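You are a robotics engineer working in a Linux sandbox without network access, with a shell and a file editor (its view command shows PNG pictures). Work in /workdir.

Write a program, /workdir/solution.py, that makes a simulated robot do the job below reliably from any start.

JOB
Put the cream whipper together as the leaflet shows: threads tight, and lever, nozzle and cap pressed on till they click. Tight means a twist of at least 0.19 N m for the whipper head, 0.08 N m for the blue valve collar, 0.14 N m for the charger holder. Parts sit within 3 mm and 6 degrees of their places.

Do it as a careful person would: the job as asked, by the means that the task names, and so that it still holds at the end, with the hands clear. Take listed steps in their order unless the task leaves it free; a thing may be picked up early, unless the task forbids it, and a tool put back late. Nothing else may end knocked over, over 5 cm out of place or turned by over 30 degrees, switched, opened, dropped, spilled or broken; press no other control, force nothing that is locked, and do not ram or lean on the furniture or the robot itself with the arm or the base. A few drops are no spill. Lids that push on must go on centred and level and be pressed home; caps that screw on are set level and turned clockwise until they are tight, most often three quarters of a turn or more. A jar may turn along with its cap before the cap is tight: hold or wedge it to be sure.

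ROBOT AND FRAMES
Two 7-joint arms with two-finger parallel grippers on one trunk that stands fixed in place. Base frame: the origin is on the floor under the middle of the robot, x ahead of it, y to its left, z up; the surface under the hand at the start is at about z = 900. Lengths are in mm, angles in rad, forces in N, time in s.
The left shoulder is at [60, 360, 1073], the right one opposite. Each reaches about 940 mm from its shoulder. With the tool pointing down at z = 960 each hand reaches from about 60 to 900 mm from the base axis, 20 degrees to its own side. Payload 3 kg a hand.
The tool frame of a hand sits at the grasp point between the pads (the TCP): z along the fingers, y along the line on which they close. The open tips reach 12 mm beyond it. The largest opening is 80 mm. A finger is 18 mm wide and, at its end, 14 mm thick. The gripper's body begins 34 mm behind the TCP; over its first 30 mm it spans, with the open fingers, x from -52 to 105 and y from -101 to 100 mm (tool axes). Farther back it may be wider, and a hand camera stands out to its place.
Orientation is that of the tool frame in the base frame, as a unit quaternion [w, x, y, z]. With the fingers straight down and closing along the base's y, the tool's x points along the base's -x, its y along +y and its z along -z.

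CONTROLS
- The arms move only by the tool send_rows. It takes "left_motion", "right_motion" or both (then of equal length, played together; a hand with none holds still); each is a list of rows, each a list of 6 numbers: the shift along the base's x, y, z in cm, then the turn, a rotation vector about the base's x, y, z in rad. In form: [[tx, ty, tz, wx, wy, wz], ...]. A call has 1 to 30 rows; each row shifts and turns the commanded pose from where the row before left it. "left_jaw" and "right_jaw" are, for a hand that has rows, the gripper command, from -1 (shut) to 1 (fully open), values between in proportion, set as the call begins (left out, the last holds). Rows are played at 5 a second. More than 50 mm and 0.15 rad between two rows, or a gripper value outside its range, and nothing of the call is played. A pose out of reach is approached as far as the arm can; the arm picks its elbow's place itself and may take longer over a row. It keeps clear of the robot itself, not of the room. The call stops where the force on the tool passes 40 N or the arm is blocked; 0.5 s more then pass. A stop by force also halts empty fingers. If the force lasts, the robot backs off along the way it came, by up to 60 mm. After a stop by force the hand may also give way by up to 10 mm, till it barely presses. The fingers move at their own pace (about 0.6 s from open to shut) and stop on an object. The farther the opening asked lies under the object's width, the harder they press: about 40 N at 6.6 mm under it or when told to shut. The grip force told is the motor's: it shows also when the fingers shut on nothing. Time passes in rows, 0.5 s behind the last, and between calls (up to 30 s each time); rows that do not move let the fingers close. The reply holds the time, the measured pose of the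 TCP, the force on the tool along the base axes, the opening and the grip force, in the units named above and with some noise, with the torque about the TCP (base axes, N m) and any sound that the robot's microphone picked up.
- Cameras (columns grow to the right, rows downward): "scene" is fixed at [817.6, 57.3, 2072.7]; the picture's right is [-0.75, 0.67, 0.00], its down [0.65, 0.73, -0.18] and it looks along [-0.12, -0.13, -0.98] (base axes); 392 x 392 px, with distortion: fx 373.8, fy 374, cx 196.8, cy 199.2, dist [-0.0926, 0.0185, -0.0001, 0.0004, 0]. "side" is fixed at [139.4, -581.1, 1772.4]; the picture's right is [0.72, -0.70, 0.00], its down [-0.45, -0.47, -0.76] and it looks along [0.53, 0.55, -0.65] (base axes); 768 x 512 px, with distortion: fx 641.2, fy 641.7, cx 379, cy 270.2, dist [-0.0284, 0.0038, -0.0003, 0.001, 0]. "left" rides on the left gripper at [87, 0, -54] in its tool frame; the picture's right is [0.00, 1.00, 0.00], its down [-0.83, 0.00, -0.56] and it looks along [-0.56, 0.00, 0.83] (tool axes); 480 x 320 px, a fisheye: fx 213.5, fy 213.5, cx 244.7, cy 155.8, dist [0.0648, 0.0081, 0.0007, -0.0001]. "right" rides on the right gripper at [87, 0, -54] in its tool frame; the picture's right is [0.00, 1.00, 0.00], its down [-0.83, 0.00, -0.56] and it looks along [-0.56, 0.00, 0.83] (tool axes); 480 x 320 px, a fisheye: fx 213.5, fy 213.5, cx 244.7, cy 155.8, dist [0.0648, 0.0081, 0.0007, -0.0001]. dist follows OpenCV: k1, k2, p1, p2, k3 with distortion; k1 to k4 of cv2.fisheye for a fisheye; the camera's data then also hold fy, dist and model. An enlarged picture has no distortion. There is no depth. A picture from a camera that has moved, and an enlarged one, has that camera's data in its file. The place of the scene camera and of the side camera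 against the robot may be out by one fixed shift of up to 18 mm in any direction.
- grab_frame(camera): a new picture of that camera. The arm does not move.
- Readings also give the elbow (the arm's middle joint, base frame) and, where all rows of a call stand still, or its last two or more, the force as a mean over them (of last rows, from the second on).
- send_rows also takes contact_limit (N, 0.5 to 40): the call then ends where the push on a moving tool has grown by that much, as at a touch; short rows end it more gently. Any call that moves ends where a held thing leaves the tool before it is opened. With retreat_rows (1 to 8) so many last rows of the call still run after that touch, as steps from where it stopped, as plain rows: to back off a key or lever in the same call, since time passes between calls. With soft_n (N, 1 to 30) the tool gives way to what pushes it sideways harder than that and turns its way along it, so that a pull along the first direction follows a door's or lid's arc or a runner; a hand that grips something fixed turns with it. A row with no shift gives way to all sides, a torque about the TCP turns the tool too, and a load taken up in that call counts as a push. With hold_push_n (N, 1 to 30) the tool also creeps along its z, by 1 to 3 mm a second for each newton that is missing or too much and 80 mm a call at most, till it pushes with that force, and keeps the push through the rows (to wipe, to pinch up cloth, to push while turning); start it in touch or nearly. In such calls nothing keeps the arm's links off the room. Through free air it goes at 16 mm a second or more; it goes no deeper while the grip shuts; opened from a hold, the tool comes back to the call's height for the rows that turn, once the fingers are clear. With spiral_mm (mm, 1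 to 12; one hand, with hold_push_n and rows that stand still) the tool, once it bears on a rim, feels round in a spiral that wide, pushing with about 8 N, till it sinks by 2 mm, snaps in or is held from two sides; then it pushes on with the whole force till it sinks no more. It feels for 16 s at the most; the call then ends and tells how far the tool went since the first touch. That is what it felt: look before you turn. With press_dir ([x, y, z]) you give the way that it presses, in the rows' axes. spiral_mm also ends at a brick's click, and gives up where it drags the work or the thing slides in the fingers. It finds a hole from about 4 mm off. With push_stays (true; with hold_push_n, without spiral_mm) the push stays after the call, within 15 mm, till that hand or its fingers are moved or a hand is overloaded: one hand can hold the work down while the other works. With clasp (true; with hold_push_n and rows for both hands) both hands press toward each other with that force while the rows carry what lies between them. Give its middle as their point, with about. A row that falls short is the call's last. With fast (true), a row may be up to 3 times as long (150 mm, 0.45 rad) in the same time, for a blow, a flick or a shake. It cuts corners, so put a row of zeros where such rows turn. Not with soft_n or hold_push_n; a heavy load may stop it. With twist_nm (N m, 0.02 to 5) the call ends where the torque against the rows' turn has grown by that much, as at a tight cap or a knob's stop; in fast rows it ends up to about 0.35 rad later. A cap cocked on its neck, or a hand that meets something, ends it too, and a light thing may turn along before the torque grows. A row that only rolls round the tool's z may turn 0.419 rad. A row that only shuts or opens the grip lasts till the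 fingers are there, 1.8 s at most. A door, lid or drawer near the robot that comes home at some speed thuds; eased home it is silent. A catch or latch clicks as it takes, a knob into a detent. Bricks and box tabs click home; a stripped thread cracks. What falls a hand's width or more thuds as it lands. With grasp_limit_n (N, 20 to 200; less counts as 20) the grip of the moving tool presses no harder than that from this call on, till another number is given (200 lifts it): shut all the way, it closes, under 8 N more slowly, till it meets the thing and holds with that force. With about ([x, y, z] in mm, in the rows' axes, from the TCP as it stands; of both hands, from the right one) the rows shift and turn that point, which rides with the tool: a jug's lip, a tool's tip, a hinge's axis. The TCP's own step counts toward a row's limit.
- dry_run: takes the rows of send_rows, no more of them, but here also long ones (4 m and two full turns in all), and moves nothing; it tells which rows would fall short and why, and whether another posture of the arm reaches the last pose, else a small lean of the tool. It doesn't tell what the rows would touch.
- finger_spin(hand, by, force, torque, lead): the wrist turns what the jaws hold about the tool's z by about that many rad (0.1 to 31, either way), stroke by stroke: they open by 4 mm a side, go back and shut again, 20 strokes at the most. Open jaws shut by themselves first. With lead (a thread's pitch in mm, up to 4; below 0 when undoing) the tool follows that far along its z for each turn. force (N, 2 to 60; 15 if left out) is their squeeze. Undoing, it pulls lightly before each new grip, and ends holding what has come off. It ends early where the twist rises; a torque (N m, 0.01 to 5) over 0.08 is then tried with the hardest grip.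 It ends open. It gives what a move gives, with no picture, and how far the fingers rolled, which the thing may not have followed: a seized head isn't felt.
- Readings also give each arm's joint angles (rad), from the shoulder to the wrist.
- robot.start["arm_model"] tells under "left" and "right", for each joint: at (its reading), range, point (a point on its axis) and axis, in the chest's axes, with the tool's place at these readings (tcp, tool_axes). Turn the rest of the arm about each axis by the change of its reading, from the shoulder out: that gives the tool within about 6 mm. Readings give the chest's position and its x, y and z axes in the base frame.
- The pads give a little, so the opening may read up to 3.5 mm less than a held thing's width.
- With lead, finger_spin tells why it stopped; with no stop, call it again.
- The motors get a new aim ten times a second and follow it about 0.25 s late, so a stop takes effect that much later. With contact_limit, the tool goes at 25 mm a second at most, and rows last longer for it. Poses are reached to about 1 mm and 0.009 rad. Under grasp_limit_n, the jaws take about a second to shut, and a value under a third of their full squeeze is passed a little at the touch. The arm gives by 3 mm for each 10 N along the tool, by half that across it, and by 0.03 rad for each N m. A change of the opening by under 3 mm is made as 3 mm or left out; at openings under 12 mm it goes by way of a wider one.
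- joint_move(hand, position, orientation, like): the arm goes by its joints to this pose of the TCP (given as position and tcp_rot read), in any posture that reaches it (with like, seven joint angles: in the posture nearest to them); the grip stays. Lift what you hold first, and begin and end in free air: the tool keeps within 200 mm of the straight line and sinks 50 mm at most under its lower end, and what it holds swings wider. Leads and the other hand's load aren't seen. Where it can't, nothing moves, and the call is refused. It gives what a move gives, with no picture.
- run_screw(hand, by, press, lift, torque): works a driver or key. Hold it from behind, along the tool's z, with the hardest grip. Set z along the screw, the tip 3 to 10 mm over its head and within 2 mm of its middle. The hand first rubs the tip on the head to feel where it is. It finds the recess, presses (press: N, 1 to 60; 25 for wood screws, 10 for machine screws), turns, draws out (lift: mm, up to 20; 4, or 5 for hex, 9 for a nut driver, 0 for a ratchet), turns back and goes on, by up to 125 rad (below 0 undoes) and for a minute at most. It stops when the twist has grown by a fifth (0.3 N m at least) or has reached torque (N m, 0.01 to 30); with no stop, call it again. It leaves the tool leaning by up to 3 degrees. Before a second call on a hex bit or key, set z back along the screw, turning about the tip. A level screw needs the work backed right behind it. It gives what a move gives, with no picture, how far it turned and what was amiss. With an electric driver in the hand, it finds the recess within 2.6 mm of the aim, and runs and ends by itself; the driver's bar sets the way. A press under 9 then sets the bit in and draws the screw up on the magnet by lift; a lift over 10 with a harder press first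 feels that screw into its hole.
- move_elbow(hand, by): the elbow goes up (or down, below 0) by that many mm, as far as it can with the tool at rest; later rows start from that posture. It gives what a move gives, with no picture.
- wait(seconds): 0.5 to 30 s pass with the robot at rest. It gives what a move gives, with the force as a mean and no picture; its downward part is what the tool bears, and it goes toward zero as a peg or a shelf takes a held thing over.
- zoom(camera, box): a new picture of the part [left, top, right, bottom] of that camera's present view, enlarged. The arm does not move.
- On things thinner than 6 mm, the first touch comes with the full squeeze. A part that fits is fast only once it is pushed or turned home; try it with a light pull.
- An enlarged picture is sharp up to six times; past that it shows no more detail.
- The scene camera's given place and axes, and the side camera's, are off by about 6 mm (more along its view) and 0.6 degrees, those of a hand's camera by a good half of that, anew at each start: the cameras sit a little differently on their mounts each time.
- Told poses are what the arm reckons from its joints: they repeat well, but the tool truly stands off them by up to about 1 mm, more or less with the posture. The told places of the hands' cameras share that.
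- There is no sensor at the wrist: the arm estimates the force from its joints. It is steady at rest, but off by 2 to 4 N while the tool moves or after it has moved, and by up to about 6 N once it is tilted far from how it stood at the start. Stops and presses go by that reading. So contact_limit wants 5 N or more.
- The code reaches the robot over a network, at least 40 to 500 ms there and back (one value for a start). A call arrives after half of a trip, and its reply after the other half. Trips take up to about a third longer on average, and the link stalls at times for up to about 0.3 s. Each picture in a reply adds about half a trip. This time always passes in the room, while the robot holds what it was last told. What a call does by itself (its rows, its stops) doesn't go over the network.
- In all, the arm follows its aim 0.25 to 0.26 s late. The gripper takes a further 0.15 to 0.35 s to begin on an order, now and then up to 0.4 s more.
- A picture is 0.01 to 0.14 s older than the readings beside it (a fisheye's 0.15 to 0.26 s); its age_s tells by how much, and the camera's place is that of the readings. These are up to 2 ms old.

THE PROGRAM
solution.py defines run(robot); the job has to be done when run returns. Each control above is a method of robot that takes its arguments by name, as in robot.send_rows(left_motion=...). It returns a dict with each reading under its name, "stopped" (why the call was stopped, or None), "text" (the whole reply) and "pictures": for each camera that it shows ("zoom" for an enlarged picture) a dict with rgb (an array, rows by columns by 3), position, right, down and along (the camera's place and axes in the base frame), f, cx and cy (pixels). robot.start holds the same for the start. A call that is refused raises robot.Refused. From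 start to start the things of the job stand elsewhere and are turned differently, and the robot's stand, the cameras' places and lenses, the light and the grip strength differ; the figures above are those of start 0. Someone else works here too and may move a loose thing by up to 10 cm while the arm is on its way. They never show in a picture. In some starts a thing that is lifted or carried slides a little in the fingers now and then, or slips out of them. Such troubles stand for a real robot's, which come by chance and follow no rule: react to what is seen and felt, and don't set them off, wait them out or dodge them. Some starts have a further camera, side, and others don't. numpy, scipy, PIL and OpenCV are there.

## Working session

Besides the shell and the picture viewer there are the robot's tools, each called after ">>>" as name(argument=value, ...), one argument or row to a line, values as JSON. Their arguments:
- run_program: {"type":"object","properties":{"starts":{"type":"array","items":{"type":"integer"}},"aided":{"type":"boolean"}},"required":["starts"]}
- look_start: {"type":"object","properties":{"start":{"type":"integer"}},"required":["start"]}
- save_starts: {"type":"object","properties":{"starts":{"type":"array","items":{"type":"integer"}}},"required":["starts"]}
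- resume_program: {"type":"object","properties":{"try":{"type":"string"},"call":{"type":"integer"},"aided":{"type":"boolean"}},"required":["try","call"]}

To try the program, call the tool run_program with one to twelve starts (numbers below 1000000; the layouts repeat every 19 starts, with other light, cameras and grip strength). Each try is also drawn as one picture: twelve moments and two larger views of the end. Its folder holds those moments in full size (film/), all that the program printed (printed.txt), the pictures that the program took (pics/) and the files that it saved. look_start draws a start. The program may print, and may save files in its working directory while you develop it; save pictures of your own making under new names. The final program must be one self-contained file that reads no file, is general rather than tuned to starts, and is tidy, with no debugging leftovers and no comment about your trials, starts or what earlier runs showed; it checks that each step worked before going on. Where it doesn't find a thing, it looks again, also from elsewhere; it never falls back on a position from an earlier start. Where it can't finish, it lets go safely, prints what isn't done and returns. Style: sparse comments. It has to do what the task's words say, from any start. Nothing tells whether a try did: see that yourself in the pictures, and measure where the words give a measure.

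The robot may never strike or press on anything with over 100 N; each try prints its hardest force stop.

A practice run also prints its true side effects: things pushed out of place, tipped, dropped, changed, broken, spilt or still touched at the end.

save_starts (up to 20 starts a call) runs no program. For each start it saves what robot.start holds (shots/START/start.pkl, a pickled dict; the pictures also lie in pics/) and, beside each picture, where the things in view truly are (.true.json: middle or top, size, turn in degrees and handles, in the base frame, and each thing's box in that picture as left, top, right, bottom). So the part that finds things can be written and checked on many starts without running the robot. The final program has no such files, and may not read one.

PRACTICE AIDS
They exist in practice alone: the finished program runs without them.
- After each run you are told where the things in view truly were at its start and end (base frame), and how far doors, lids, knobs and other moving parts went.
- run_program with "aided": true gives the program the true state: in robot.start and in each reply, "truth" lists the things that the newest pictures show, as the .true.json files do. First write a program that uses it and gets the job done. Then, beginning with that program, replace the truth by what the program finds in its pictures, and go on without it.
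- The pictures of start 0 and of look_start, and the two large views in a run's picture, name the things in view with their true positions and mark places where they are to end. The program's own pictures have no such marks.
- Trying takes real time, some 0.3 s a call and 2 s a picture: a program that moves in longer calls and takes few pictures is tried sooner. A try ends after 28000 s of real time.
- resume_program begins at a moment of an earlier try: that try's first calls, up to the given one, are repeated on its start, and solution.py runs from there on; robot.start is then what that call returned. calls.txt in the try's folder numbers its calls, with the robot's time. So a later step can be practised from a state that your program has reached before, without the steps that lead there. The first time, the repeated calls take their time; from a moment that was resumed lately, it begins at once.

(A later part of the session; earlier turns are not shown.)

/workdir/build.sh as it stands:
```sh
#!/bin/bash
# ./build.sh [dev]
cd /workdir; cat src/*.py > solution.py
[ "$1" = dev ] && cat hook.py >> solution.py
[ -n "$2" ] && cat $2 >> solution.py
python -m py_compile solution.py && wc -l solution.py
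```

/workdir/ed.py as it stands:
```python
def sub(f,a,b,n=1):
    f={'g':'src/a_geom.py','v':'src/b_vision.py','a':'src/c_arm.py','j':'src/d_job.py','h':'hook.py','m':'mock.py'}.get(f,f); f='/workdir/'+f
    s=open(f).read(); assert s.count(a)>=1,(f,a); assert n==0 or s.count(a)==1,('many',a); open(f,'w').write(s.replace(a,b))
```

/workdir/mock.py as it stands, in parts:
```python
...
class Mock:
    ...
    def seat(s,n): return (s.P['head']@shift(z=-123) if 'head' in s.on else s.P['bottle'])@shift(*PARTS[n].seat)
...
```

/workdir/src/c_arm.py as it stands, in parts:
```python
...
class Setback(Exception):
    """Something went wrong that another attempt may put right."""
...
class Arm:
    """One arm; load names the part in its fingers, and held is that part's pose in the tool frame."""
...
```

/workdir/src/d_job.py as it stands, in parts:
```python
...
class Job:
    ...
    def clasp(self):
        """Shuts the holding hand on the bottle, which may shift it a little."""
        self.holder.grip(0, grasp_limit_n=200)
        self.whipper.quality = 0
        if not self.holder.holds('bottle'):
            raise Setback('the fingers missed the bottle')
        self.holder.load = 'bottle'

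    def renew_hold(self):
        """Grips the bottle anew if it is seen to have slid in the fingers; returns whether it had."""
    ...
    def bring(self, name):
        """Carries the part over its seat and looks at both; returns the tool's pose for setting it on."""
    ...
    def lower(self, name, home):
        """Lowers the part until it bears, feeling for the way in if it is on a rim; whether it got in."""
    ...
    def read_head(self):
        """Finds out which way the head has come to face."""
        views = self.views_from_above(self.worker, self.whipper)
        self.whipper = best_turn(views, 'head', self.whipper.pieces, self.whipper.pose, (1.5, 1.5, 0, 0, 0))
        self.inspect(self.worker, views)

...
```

```bash
cd /workdir && cat src/*.py > tmp/cur.py && diff <(sed '/dev hook/,$d' runs/020_start100/solution.py) tmp/cur.py; wc -l mock.py
```

```text
107a108
> BOTTLE_WIDTH = 60
650,651c651,652
<     def __init__(self, robot, name):
<         self.robot, self.name, self.reply = robot, name, robot.start
---
>     def __init__(self, robot, name, reply):
>         self.robot, self.name, self.reply = robot, name, reply
674c675
<                 self.reply = self.robot.wait(seconds=0.5)
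---
>                 self.reply.update(self.robot.wait(seconds=0.5))
676c677,678
<         return self.reading('finger_force') > 3 and abs(self.reading('opening') + 1 - PARTS[name].width) < 4
---
>         width = BOTTLE_WIDTH if name == 'bottle' else PARTS[name].width
>         return self.reading('finger_force') > 3 and abs(self.reading('opening') + 1 - width) < 4
704c706
<         self.reply = self.robot.send_rows(**options)
---
>         self.reply.update(self.robot.send_rows(**options))
708,709c710,711
<             self.load = None
<             raise Setback('it slipped out of the fingers')
---
>             lost, self.load = self.load, None
>             raise Setback(f'the {lost} slipped out of the fingers')
779,780c781,782
<         self.reply = self.robot.joint_move(hand=self.name, position=pose[:3, 3].tolist(),
<                                            orientation=[w, x, y, z], like=list(like))
---
>         self.reply.update(self.robot.joint_move(hand=self.name, position=pose[:3, 3].tolist(),
>                                                 orientation=[w, x, y, z], like=list(like)))
848,849c850,851
<         self.robot = robot
<         self.arms = [Arm(robot, 'left'), Arm(robot, 'right')]
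---
>         self.robot, latest_reply = robot, dict(robot.start)
>         self.arms = [Arm(robot, name, latest_reply) for name in ('left', 'right')]
955c957,959
<         """Looks round the place where the whipper stood."""
---
>         """Measures the whipper where it stood, or else looks for it round that place."""
>         if self.inspect(arm):
>             return
986c990
<         if self.holder is arm and abs(arm.reading('opening') - 59) < 4:
---
>         if self.holder is arm and arm.holds('bottle'):
990,991c994
<         if not self.inspect(arm):
<             self.find_whipper(arm)
---
>         self.find_whipper(arm)
1001,1004c1004,1011
<                 arm.grip(0, grasp_limit_n=200)
<         if abs(arm.reading('opening') - 59) > 4:
<             self.let_go()
<             raise Setback('the hand missed the bottle')
---
>                 self.clasp()
>                 return
>         self.let_go()
>         raise Setback('the hand did not get to the bottle')
> 
>     def clasp(self):
>         """Shuts the holding hand on the bottle, which may shift it a little."""
>         self.holder.grip(0, grasp_limit_n=200)
1005a1013,1025
>         if not self.holder.holds('bottle'):
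>             raise Setback('the fingers missed the bottle')
>         self.holder.load = 'bottle'
> 
>     def renew_hold(self):
>         """Grips the bottle anew if it is seen to have slid in the fingers; returns whether it had."""
>         hold = hold_pose(self.whipper.pose[:3, 3])
>         slid = abs(step_between(self.holder.pose, hold)[0]) > 4
>         if slid:
>             self.holder.release(70)
>             self.holder.go(hold, pace=5, contact_limit=10)
>             self.clasp()
>         return slid
1035,1036c1055,1056
<             arm.grip(65)
<             arm.grip(0)
---
>             arm.release(65)
>             self.clasp()
1110,1111c1130,1133
<         if self.whipper.quality < FAIR and self.workable(self.whipper.pose[:3, 3], name):
<             self.inspect(arm)
---
>         if self.whipper.quality < FAIR:
>             self.find_whipper(arm)
>             if self.renew_hold():
>                 self.find_whipper(arm)
1164c1186
<             arm.travel(shift(z=25) @ tool, self.ceiling)
---
>             arm.travel(shift(z=40) @ tool, self.ceiling)
1198c1220,1222
<             held, _ = pose_in_hand(view, name, arm.held, [self.whipper])
---
>             held, quality = pose_in_hand(view, name, arm.held, [self.whipper])
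>             if quality < FAINT and name != 'gasket':
>                 raise Setback('it has turned in the fingers')
1204c1228
<         slack = (1, 1, 0, 0, 0, 0.3) if self.whipper.quality > FAIR else (2, 2, 0, 0, 0, 1)
---
>         slack = (1, 1, 0, 0, 0, 0.3) if self.whipper.quality > FAIR else (8, 2, 0, 0, 0, 5)
1208,1209c1232,1233
<             self.whipper.pose = body.pose
<         return self.seat(name) @ placement
---
>             self.whipper = body
>         return self.bring(name) if self.renew_hold() else self.seat(name) @ placement
1306c1330
<             self.holder.grip(64)
---
>             self.holder.release(64)
1311c1335
<             self.holder.grip(0)
---
>             self.clasp()
1377d1400
< 
113 mock.py
```

```bash
cd /workdir && cat mock.py | cut -c1-220
```

```text
"""dev: kinematic mock with flat rendering. python mock.py START [drop_prob seed]"""
import sys,os,pickle,json,numpy as np,cv2
start=int(sys.argv[1]); PD=float(sys.argv[2]) if len(sys.argv)>2 else 0; rng=np.random.default_rng(start)
os.makedirs(f'/workdir/tmp/m{start}',exist_ok=True); os.chdir(f'/workdir/tmp/m{start}'); cv2.setNumThreads(1)
exec(compile(open(os.environ.get('SOL','/workdir/solution.py')).read(),os.environ.get('SOL','/workdir/solution.py'),'exec'))
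COL=dict(steel=(120,120,125),red=(200,40,35),black=(25,25,28),brass=(190,150,40),blue=(60,130,200),white=(235,235,235),wood=(190,155,110),finger=(30,30,30))
class Mock:
    class Refused(Exception): pass
    def __init__(s):
        s.start=pickle.load(open(f'/workdir/shots/{start%19}/start.pkl','rb'))
        b={4:(710,-160),5:(710,-160),13:(710,-160),14:(710,-160),10:(710,-10),8:(660,-160),18:(660,-110),0:(660,40),2:(660,-10),12:(660,-10),16:(660,-10)}.get(start%19,(660,-60)); s.b=np.array(eval(os.environ.get('B','b'
        rel=dict(bottle=(0,0),gasket=(-60,150),valve=(-60,270),head=(70,155),collar=(70,280),lever=(-40,-140),charger=(85,-150),holder=(85,-240),nozzle=(-45,-240),cap=(15,-320))
        s.P={n:shift(*(s.b+r),964) for n,r in rel.items()}; s.cups={n:s.P[n] for n in CUPS}; s.on=['bottle']; s.snapped=set(); s.turned={n:0 for n in THREADS}
        s.T={h:pointing_down(s.start[h+'_position']) for h in('left','right')}; s.o=dict(left=80,right=80); s.g=dict(left=None,right=None); s.pen=dict(left=0,right=0); s.tz=dict(left=0,right=0)
        s.e={h:rng.normal(0,1,6)*[2,2,4,.005,.005,.005] for h in s.T}; s.t=0; s.cam=Camera(s.start['pictures']['left']); s.start['truth']=s.truth(); s.warned=set(); s.roll={}
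        s.A={h:Arm(s,h) for h in s.T}
    def truth(s): return [dict(name=n,centre=apply(p,np.mean(bounds(SHAPES[n]),0)),yaw=bearing(p[:3,0])-90,tilt=tilt(p),foot_top_z=[b[2] for b in bounds(SHAPES[n],p)]) for n,p in s.P.items()]
    def reply(s,stop=None,text=''):
        r=dict(stopped=stop,text='clock'+text,clock=s.t,truth=s.truth())
        for h,T in s.T.items():
            x,y,z,w=Rotation.from_matrix(T[:3,:3]).as_quat()
            r.update({h+'_position':list(T[:3,3]),h+'_tcp_rot':[w,x,y,z],h+'_force':[0,0,s.pen[h]*3.3],h+'_ft_torque':[0,0,s.tz[h]],h+'_opening':round(s.o[h],1),h+'_finger_force':30 if s.g[h] or s.o[h]==0 else 0})
        return r
    def warn(s,*a):
        if a[:3] not in s.warned: s.warned.add(a[:3]); print('WARN',*a,[f.name for f in traceback.extract_stack() if f.name in vars(Job)][-2:])
    def seat(s,n): return (s.P['head']@shift(z=-123) if 'head' in s.on else s.P['bottle'])@shift(*PARTS[n].seat)
    def land(s,n):
        c=s.P[n][:2,3]
        for i in range(99):
            R=turn(z=rng.uniform(0,360))@(turn(x=90) if n not in('gasket','head','lever') and rng.random()<.7 else np.eye(4)); xy=c+rng.normal(0,30+i,2)
            on=(abs(xy-s.b-[25,0])<[155,390]).all(); lo,hi=bounds(SHAPES[n],R); s.P[n]=shift(*(xy-(lo+hi)[:2]/2),(964 if on else 900)-lo[2])@R; pts=cloud(SHAPES[n],s.P[n])
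            if all(norm(pts[:,:2]-p[:2,3]).min()>32 for m,p in s.P.items() if m!=n) and all(clearance(T,hand_boxes(60),pts)>0 for T in s.T.values()) and (on or pts[:,0].max()<s.b[0]-130): break
        print('landed',n,s.P[n][:3,3],'tilt',tilt(s.P[n]),'dir %.0f'%bearing(s.P[n][:3,2]),'bottle',s.P['bottle'][:2,3])
    def jaw(s,h,w):
        T=s.T[h]; n=s.g[h]
        if n and w>(PARTS[n].width if n in PARTS else 60):
            s.g[h]=None; s.tz[h]=0; s.pen[h]=0
            if n not in s.on and 20<tilt(s.P[n])<130:
                c=apply(s.P[n],np.mean(bounds(SHAPES[n]),0)); R=turn(z=bearing(s.P[n][:3,2]))@turn(y=180 if n=='cap' and tilt(s.P[n])<70 else 90); lo,hi=bounds(SHAPES[n],R); s.P[n]=shift(*(c-(lo+hi)/2)[:2],964-lo[2])@R
            if n not in s.on and norm(s.P[n][:2,3]-s.seat(n)[:2,3])<3 and s.P[n][2,3]>1000: s.P[n]=moved_to(upright(s.P[n]),s.seat(n)[:3,3]+UP*(0 if n in s.snapped else PARTS[n].rest)); s.on.append(n)
        if not s.g[h]:
            old=s.o[h]; s.o[h]=w
            for n,p in [(n,s.P[n]) for n in list(SHAPES)[::-1]]:
                l=apply(inverse(T),np.vstack([np.linspace(q.corners,np.roll(q.corners,40 if len(q.corners)>40 else 4,0),20).reshape(-1,3) for q in placed(SHAPES[n],p)])); l=l[(abs(l[:,0])<9)&(l[:,2]<11)&(l[:,2]>-10)&(abs
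                if len(l) and np.ptp(l[:,1])>w:
                    s.g[h]=n; s.o[h]=27 if n=='gasket' else np.ptp(l[:,1])-1; d=shift(*-T[:3,1]*(l[:,1].max()+l[:,1].min())/2)
                    for m in (s.on if n=='bottle' else [] if n in s.on else [n]): s.P[m]=d@s.P[m]
                    break
    def send_rows(s,contact_limit=None,spiral_mm=None,**k):
        h='left' if 'left_motion' in k else 'right'; rows=np.array(k[h+'_motion'])*[10,10,10,1,1,1]; assert 1<=len(rows)<=30; s.t+=.8+.2*len(rows); text=''
        for r in rows: assert norm(r[:3])<=50 and norm(r[3:])<=(.419 if norm(r[:3])<1 and norm(r[3:5])==0 and lean(s.T[h])<1 else .15),r
        if h+'_jaw' in k: s.jaw(h,k[h+'_jaw']*40+40)
        n=s.g[h]
        if spiral_mm: rows=[np.r_[s.seat(n)[:2,3]-s.P[n][:2,3],0,0,0,0],np.array([0,0,-20,0,0,0])]; contact_limit=9; print('spiral',n,rows[0][:2])
        for r0 in rows:
          m=int(norm(r0[:3])/(.3 if contact_limit else 15))+1
          for r in [r0/m]*m:
            T=stepped(s.T[h],r); D=T@inverse(s.T[h]); hit=False
            if s.pen[h]>0 and norm(r[:2])==0: hit=True
            elif n and n!='bottle' and norm(r[3:])<.01 and r[2]<0:
                p=D@s.P[n]; d=norm(p[:2,3]-s.seat(n)[:2,3])
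                hit=d<20 and p[2,3]>1000 and p[2,3]<s.seat(n)[2,3]+(5 if n=='gasket' else PARTS[n].rest if d<1.2 else PARTS[n].entered+3) or bounds(SHAPES[n],p)[0][2]<963.5<bounds(SHAPES[n],s.P[n])[0][2]
            elif not n and r[2]<0 and s.o[h]<23 and len(s.on)>1:
                m_=s.on[-1]; hit=norm(T[:2,3]-s.P[m_][:2,3])<9 and T[2,3]-12<bounds(SHAPES[m_],s.P[m_])[1][2]
            if hit:
                if contact_limit: return s.reply('the force on the tool changed by as much as was asked')
                s.pen[h]=max(0,s.pen[h]-r[2]); m_=n or s.on[-1]
                if s.pen[h]>5 and m_ in PUSH_FITS and m_ not in s.snapped: s.snapped.add(m_); text='\nheard: snap'; s.P[m_]=at_height(s.P[m_],s.seat(m_)[2,3])
                continue
            s.T[h]=T; s.pen[h]=0
            if n=='bottle' or n=='head' and n in s.on and 'bottle' not in s.g.values():
                for m_ in s.on: s.P[m_]=D@s.P[m_]
            elif n in s.on and n in THREADS:
                a=min(-np.degrees(r[5]),THREADS[n].turns*360-s.turned[n]); s.turned[n]+=a; s.P[n]=s.P[n]@turn(z=-a)@shift(z=-a/360/THREADS[n].turns*PARTS[n].rest); s.tz[h]=.25*(s.turned[n]>=THREADS[n].turns*360)
            elif n:
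                s.P[n]=D@s.P[n]
                if rng.random()<PD*norm(r[:3])/500: s.g[h]=None; s.o[h]=27*(n=='gasket'); s.land(n); return s.reply('the held thing left the tool')
            A=s.A[h]
            if A.stretch(T)>716: s.warn('reach',h,cur(),T[:3,3])
            if lean(T)<70 and abs(A.roll_of(T))>162: s.warn('roll',h,cur(),A.roll_of(T))
            if not contact_limit:
                B=hand_boxes(s.o[h]); o='left' if h=='right' else 'right'; oth=apply(s.T[o],box_points(hand_boxes(s.o[o])))
                if clearance(T,B,oth)<0: s.warn('hands',h,cur(),T[:3,3],clearance(T,B,oth),hand_yaw(T))
                for m_,p in s.P.items():
                    if m_!=n and norm(p[:3,3]-T[:3,3])<260 and clearance(T,B,cloud(SHAPES[m_],p)[::2])<-.5: s.warn('hit',m_,cur(),T[:3,3])
        return s.reply(None,text)
    def joint_move(s,hand,position,orientation,like): s.t+=4; s.T[hand]=frame(position,Rotation.from_quat([*orientation[1:],orientation[0]]).as_matrix()); return s.reply()
    def wait(s,seconds): s.t+=seconds; return s.reply()
    def zoom(s,camera,box):
        s.t+=.5; told=s.T[camera]@MOUNT; C=told@twist(s.e[camera]); L=s.cam.lens; assert box[0]>=-1e-6 and box[1]>=-1e-6 and box[2]<=480.01 and box[3]<=320.01
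        def ray(u):
            d=(np.array(u)-(L['cx'],L['cy']))/L['f']; th=norm(d)
            for i in range(9): th=norm(d)/(1+.0648*th**2+.0081*th**4)
            return unit(d)*np.tan(min(th,1.3))
        c=np.reshape(box,(2,2)).mean(0); R=np.array([ray(u) for u in((box[0],c[1]),(box[2],c[1]),(c[0],box[1]),(c[0],box[3]))]); f=480/np.ptp(R,axis=0).max(); cc=240-f*(R.min(0)+R.max(0))/2
        im=np.full((480,480,3),40,np.uint8)
        items=[q for n,p in s.P.items() for q in placed(SHAPES[n],p)]+[q for h in s.T for q in placed(finger_pieces(s.o[h]+1),s.T[h]@shift(z=-1))]
        items.sort(key=lambda q:q.corners[:,2].max()+(30 if q.colour=='black' and np.ptp(q.corners[:,2])>60 else 0)-(15 if q.colour=='steel' and 1100<q.corners[:,2].max()<1103 else 0))
        tiles=[Piece('wood',block((x,x+31),(y,y+39),(963,964))) for x in s.b[0]-130+31*np.arange(10) for y in s.b[1]-390+39*np.arange(20)] if not hasattr(s,'tiles') else s.tiles; s.tiles=tiles
        for q in tiles+items:
            l=apply(inverse(C),q.corners)
            if l[:,2].min()<8: continue
            u=l[:,:2]/l[:,2:]*f+cc; cv2.fillConvexPoly(im,cv2.convexHull((u*16).astype(np.int32)),COL[q.colour],cv2.LINE_8,4)
            for r,at in q.rims: l=apply(inverse(C),circle(r,at)); cv2.fillConvexPoly(im,((l[:,:2]/l[:,2:]*f+cc)*16).astype(np.int32),(200,200,200) if r>20 else (70,70,70),cv2.LINE_8,4)
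        if apply(inverse(s.P['cap']),C[:3,3])[2]<0:
            l=apply(inverse(C)@s.P['cap'],circle(6.5,(0,0,0)))
            if l[:,2].min()>8: cv2.fillConvexPoly(im,((l[:,:2]/l[:,2:]*f+cc)*16).astype(np.int32),(110,20,18),cv2.LINE_8,4)
        return dict(pictures=dict(zoom=dict(rgb=im,f=f,cx=cc[0],cy=cc[1],position=told[:3,3],right=told[:3,0],down=told[:3,1],along=told[:3,2])),truth=s.truth())
M=Mock()
if 'B' in os.environ:
    def binit(b,p): b.pose=shift(*M.b+[25,0],BOARD); b.half=np.array([158,393])
    Board.__init__=binit
run(M)
```

```bash
cd /workdir && export PYTHONPATH=.:$PYTHONPATH OMP_NUM_THREADS=1 OPENBLAS_NUM_THREADS=1 && cat > tmp/e4.py <<'EOF'
from ed import sub
sub('m', "Arm(s,h) for", "Arm(s,h,{}) for")
sub('j', "        return self.bring(name) if self.renew_hold() else self.seat(name) @ placement\n", "        return self.seat(name) @ placement\n")
sub('j', '''    def screw(self, name):
''', '''    def set_on(self, name):
        for _ in range(3):
            home = self.bring(name)
            if not self.renew_hold() and self.lower(name, home):
                return
        raise Setback('it does not go onto its seat')

    def screw(self, name):
''')
sub('j', '''            if not any(self.lower(name, self.bring(name)) for _ in range(3)):
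                raise Setback('it does not go onto its seat')
''', '''            self.set_on(name)
''')
sub('j', '''            self.clasp()
            self.read_head()
''', '''            with suppress(Setback):
                self.clasp()
            self.read_head()
''')
EOF
python tmp/e4.py && ./build.sh dev && (timeout 560 python mock.py 4 0.3 > tmp/o4.txt 2>&1 & timeout 560 python mock.py 8 0.3 > tmp/o8.txt 2>&1; wait); tail -40 tmp/o4.txt | cut -c1-200; echo; tail -40 tmp/o8.txt | cut -c1-200
```

```text
1505 solution.py
gasket: in place (+0.2 mm)
WARN hands left head [ 624.1  -36.4 1115. ] -0.22309300884906236 41.99999999999997 ['fasten', 'screw']
head: tight at 0.25 N m (+0.2 mm)
valve: in place (+0.2 mm)
landed collar [781.5 190.4 976.5] tilt 90.0 dir 177 bottle [623.8 -20.9]
collar: the collar slipped out of the fingers
collar: tight at 0.25 N m (+0.2 mm)
lever: clicked on (+0.2 mm)
charger: in place (+0.2 mm)
holder: tight at 0.25 N m (+0.2 mm)
nozzle: clicked on (+0.2 mm)
cap: clicked on (+0.2 mm)
The whipper is assembled.

gasket: in place (+0.2 mm)
WARN hands left head [ 573.7  -98.  1115. ] -0.2703057360320287 42.0 ['fasten', 'screw']
head: tight at 0.25 N m (+0.2 mm)
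valve: in place (+0.2 mm)
collar: tight at 0.25 N m (+0.2 mm)
lever: clicked on (+0.2 mm)
charger: in place (+0.2 mm)
landed holder [622.1 -33.3 964. ] tilt 0.0 dir 0 bottle [573.4 -82.9]
holder: the holder slipped out of the fingers
holder: tight at 0.25 N m (+0.2 mm)
nozzle: clicked on (+0.2 mm)
cap: clicked on (+0.2 mm)
The whipper is assembled.
```

```bash
cd /workdir; cat runs/020_*/log.txt runs/016_*/log.txt | grep ' hover ' | sed -E 's/.* hover ([a-z]+) .*held q([0-9.]+).*/\1 \2/' | sort | awk '{a[$1]=a[$1]" "$2} END{for(k in a) print k, a[k]}'; cat runs/020_*/log.txt runs/016_*/log.txt | grep ' hover ' | sed -E 's/.* hover ([a-z]+) .* q([0-9.]+) whipper.*/\1 \2/' | sort | awk '{a[$1]=a[$1]" "$2} END{for(k in a) print "W",k, a[k]}'
```

```text
cap  0.92 0.95 0.95 0.96 0.98 0.98 0.98 0.99 0.99 1.00 1.00 1.00 1.00 1.00 1.00 1.00 1.00 1.00 1.00 1.00 1.00
gasket  0.14 0.15 0.16 0.18 0.19 0.19 0.19 0.20 0.20 0.20 0.20 0.20 0.21 0.22 0.22 0.22 0.22 0.23 0.23 0.26 0.26 0.27 0.29 0.31
holder  0.67 0.73 0.83 0.83 0.84 0.86 0.86 0.86 0.87 0.88 0.88 0.89 0.89 0.90 0.90 0.90 0.90 0.91 0.91 0.92 0.92 0.92 0.93 0.93
charger  0.48 0.50 0.51 0.61 0.63 0.65 0.70 0.70 0.70 0.72 0.72 0.74 0.75 0.77 0.77 0.79 0.80 0.81 0.82 0.83 0.88 0.90
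lever  0.05 0.09 0.12 0.80 0.82 0.83 0.84 0.84 0.85 0.85 0.86 0.87 0.88 0.88 0.89 0.89 0.90 0.91 0.93 0.93 0.94 0.95 0.96 0.97 0.97
valve  0.79 0.84 0.85 0.86 0.86 0.86 0.86 0.86 0.87 0.88 0.88 0.88 0.89 0.90 0.91 0.92 0.93 0.93 0.93 0.93 0.94 0.95
nozzle  0.55 0.68 0.73 0.73 0.75 0.76 0.77 0.78 0.80 0.83 0.83 0.85 0.85 0.85 0.86 0.86 0.88 0.88 0.88 0.88 0.89
head  0.55 0.55 0.57 0.57 0.57 0.58 0.59 0.59 0.59 0.60 0.60 0.61 0.61 0.62 0.63 0.63 0.63 0.63 0.64 0.64 0.66 0.67 0.68 0.69
collar  0.65 0.82 0.83 0.83 0.83 0.84 0.84 0.86 0.88 0.88 0.88 0.89 0.89 0.89 0.91 0.91 0.91 0.91 0.91 0.92 0.96 0.98
W cap  0.59 0.63 0.65 0.65 0.65 0.65 0.66 0.67 0.68 0.68 0.68 0.68 0.71 0.71 0.71 0.72 0.72 0.73 0.73 0.74 0.76
W gasket  0.49 0.60 0.62 0.62 0.63 0.63 0.63 0.64 0.64 0.64 0.65 0.65 0.65 0.66 0.66 0.66 0.67 0.68 0.68 0.69 0.69 0.71 0.71 0.73
W holder  0.62 0.63 0.63 0.66 0.67 0.69 0.70 0.71 0.71 0.72 0.72 0.73 0.73 0.74 0.74 0.74 0.75 0.76 0.76 0.77 0.78 0.79 0.80 0.81
W charger  0.00 0.60 0.64 0.67 0.69 0.69 0.70 0.70 0.71 0.73 0.73 0.74 0.74 0.75 0.75 0.76 0.76 0.77 0.78 0.79 0.80 0.84
W lever  0.70 0.71 0.71 0.71 0.71 0.72 0.72 0.72 0.72 0.72 0.73 0.73 0.73 0.74 0.75 0.75 0.75 0.76 0.76 0.76 0.78 0.78 0.80 0.80 0.81
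W valve  0.52 0.66 0.72 0.73 0.77 0.78 0.78 0.78 0.79 0.79 0.79 0.79 0.80 0.80 0.81 0.81 0.82 0.82 0.82 0.83 0.84 0.84
W nozzle  0.66 0.66 0.67 0.67 0.71 0.72 0.73 0.74 0.74 0.74 0.75 0.75 0.75 0.76 0.77 0.77 0.78 0.79 0.79 0.79 0.81
W head  0.50 0.51 0.52 0.54 0.56 0.59 0.59 0.60 0.61 0.61 0.62 0.62 0.62 0.62 0.63 0.63 0.63 0.63 0.64 0.64 0.65 0.65 0.66 0.70
W collar  0.47 0.54 0.55 0.73 0.73 0.75 0.75 0.76 0.77 0.77 0.78 0.78 0.79 0.79 0.79 0.80 0.81 0.81 0.81 0.81 0.81 0.85
```

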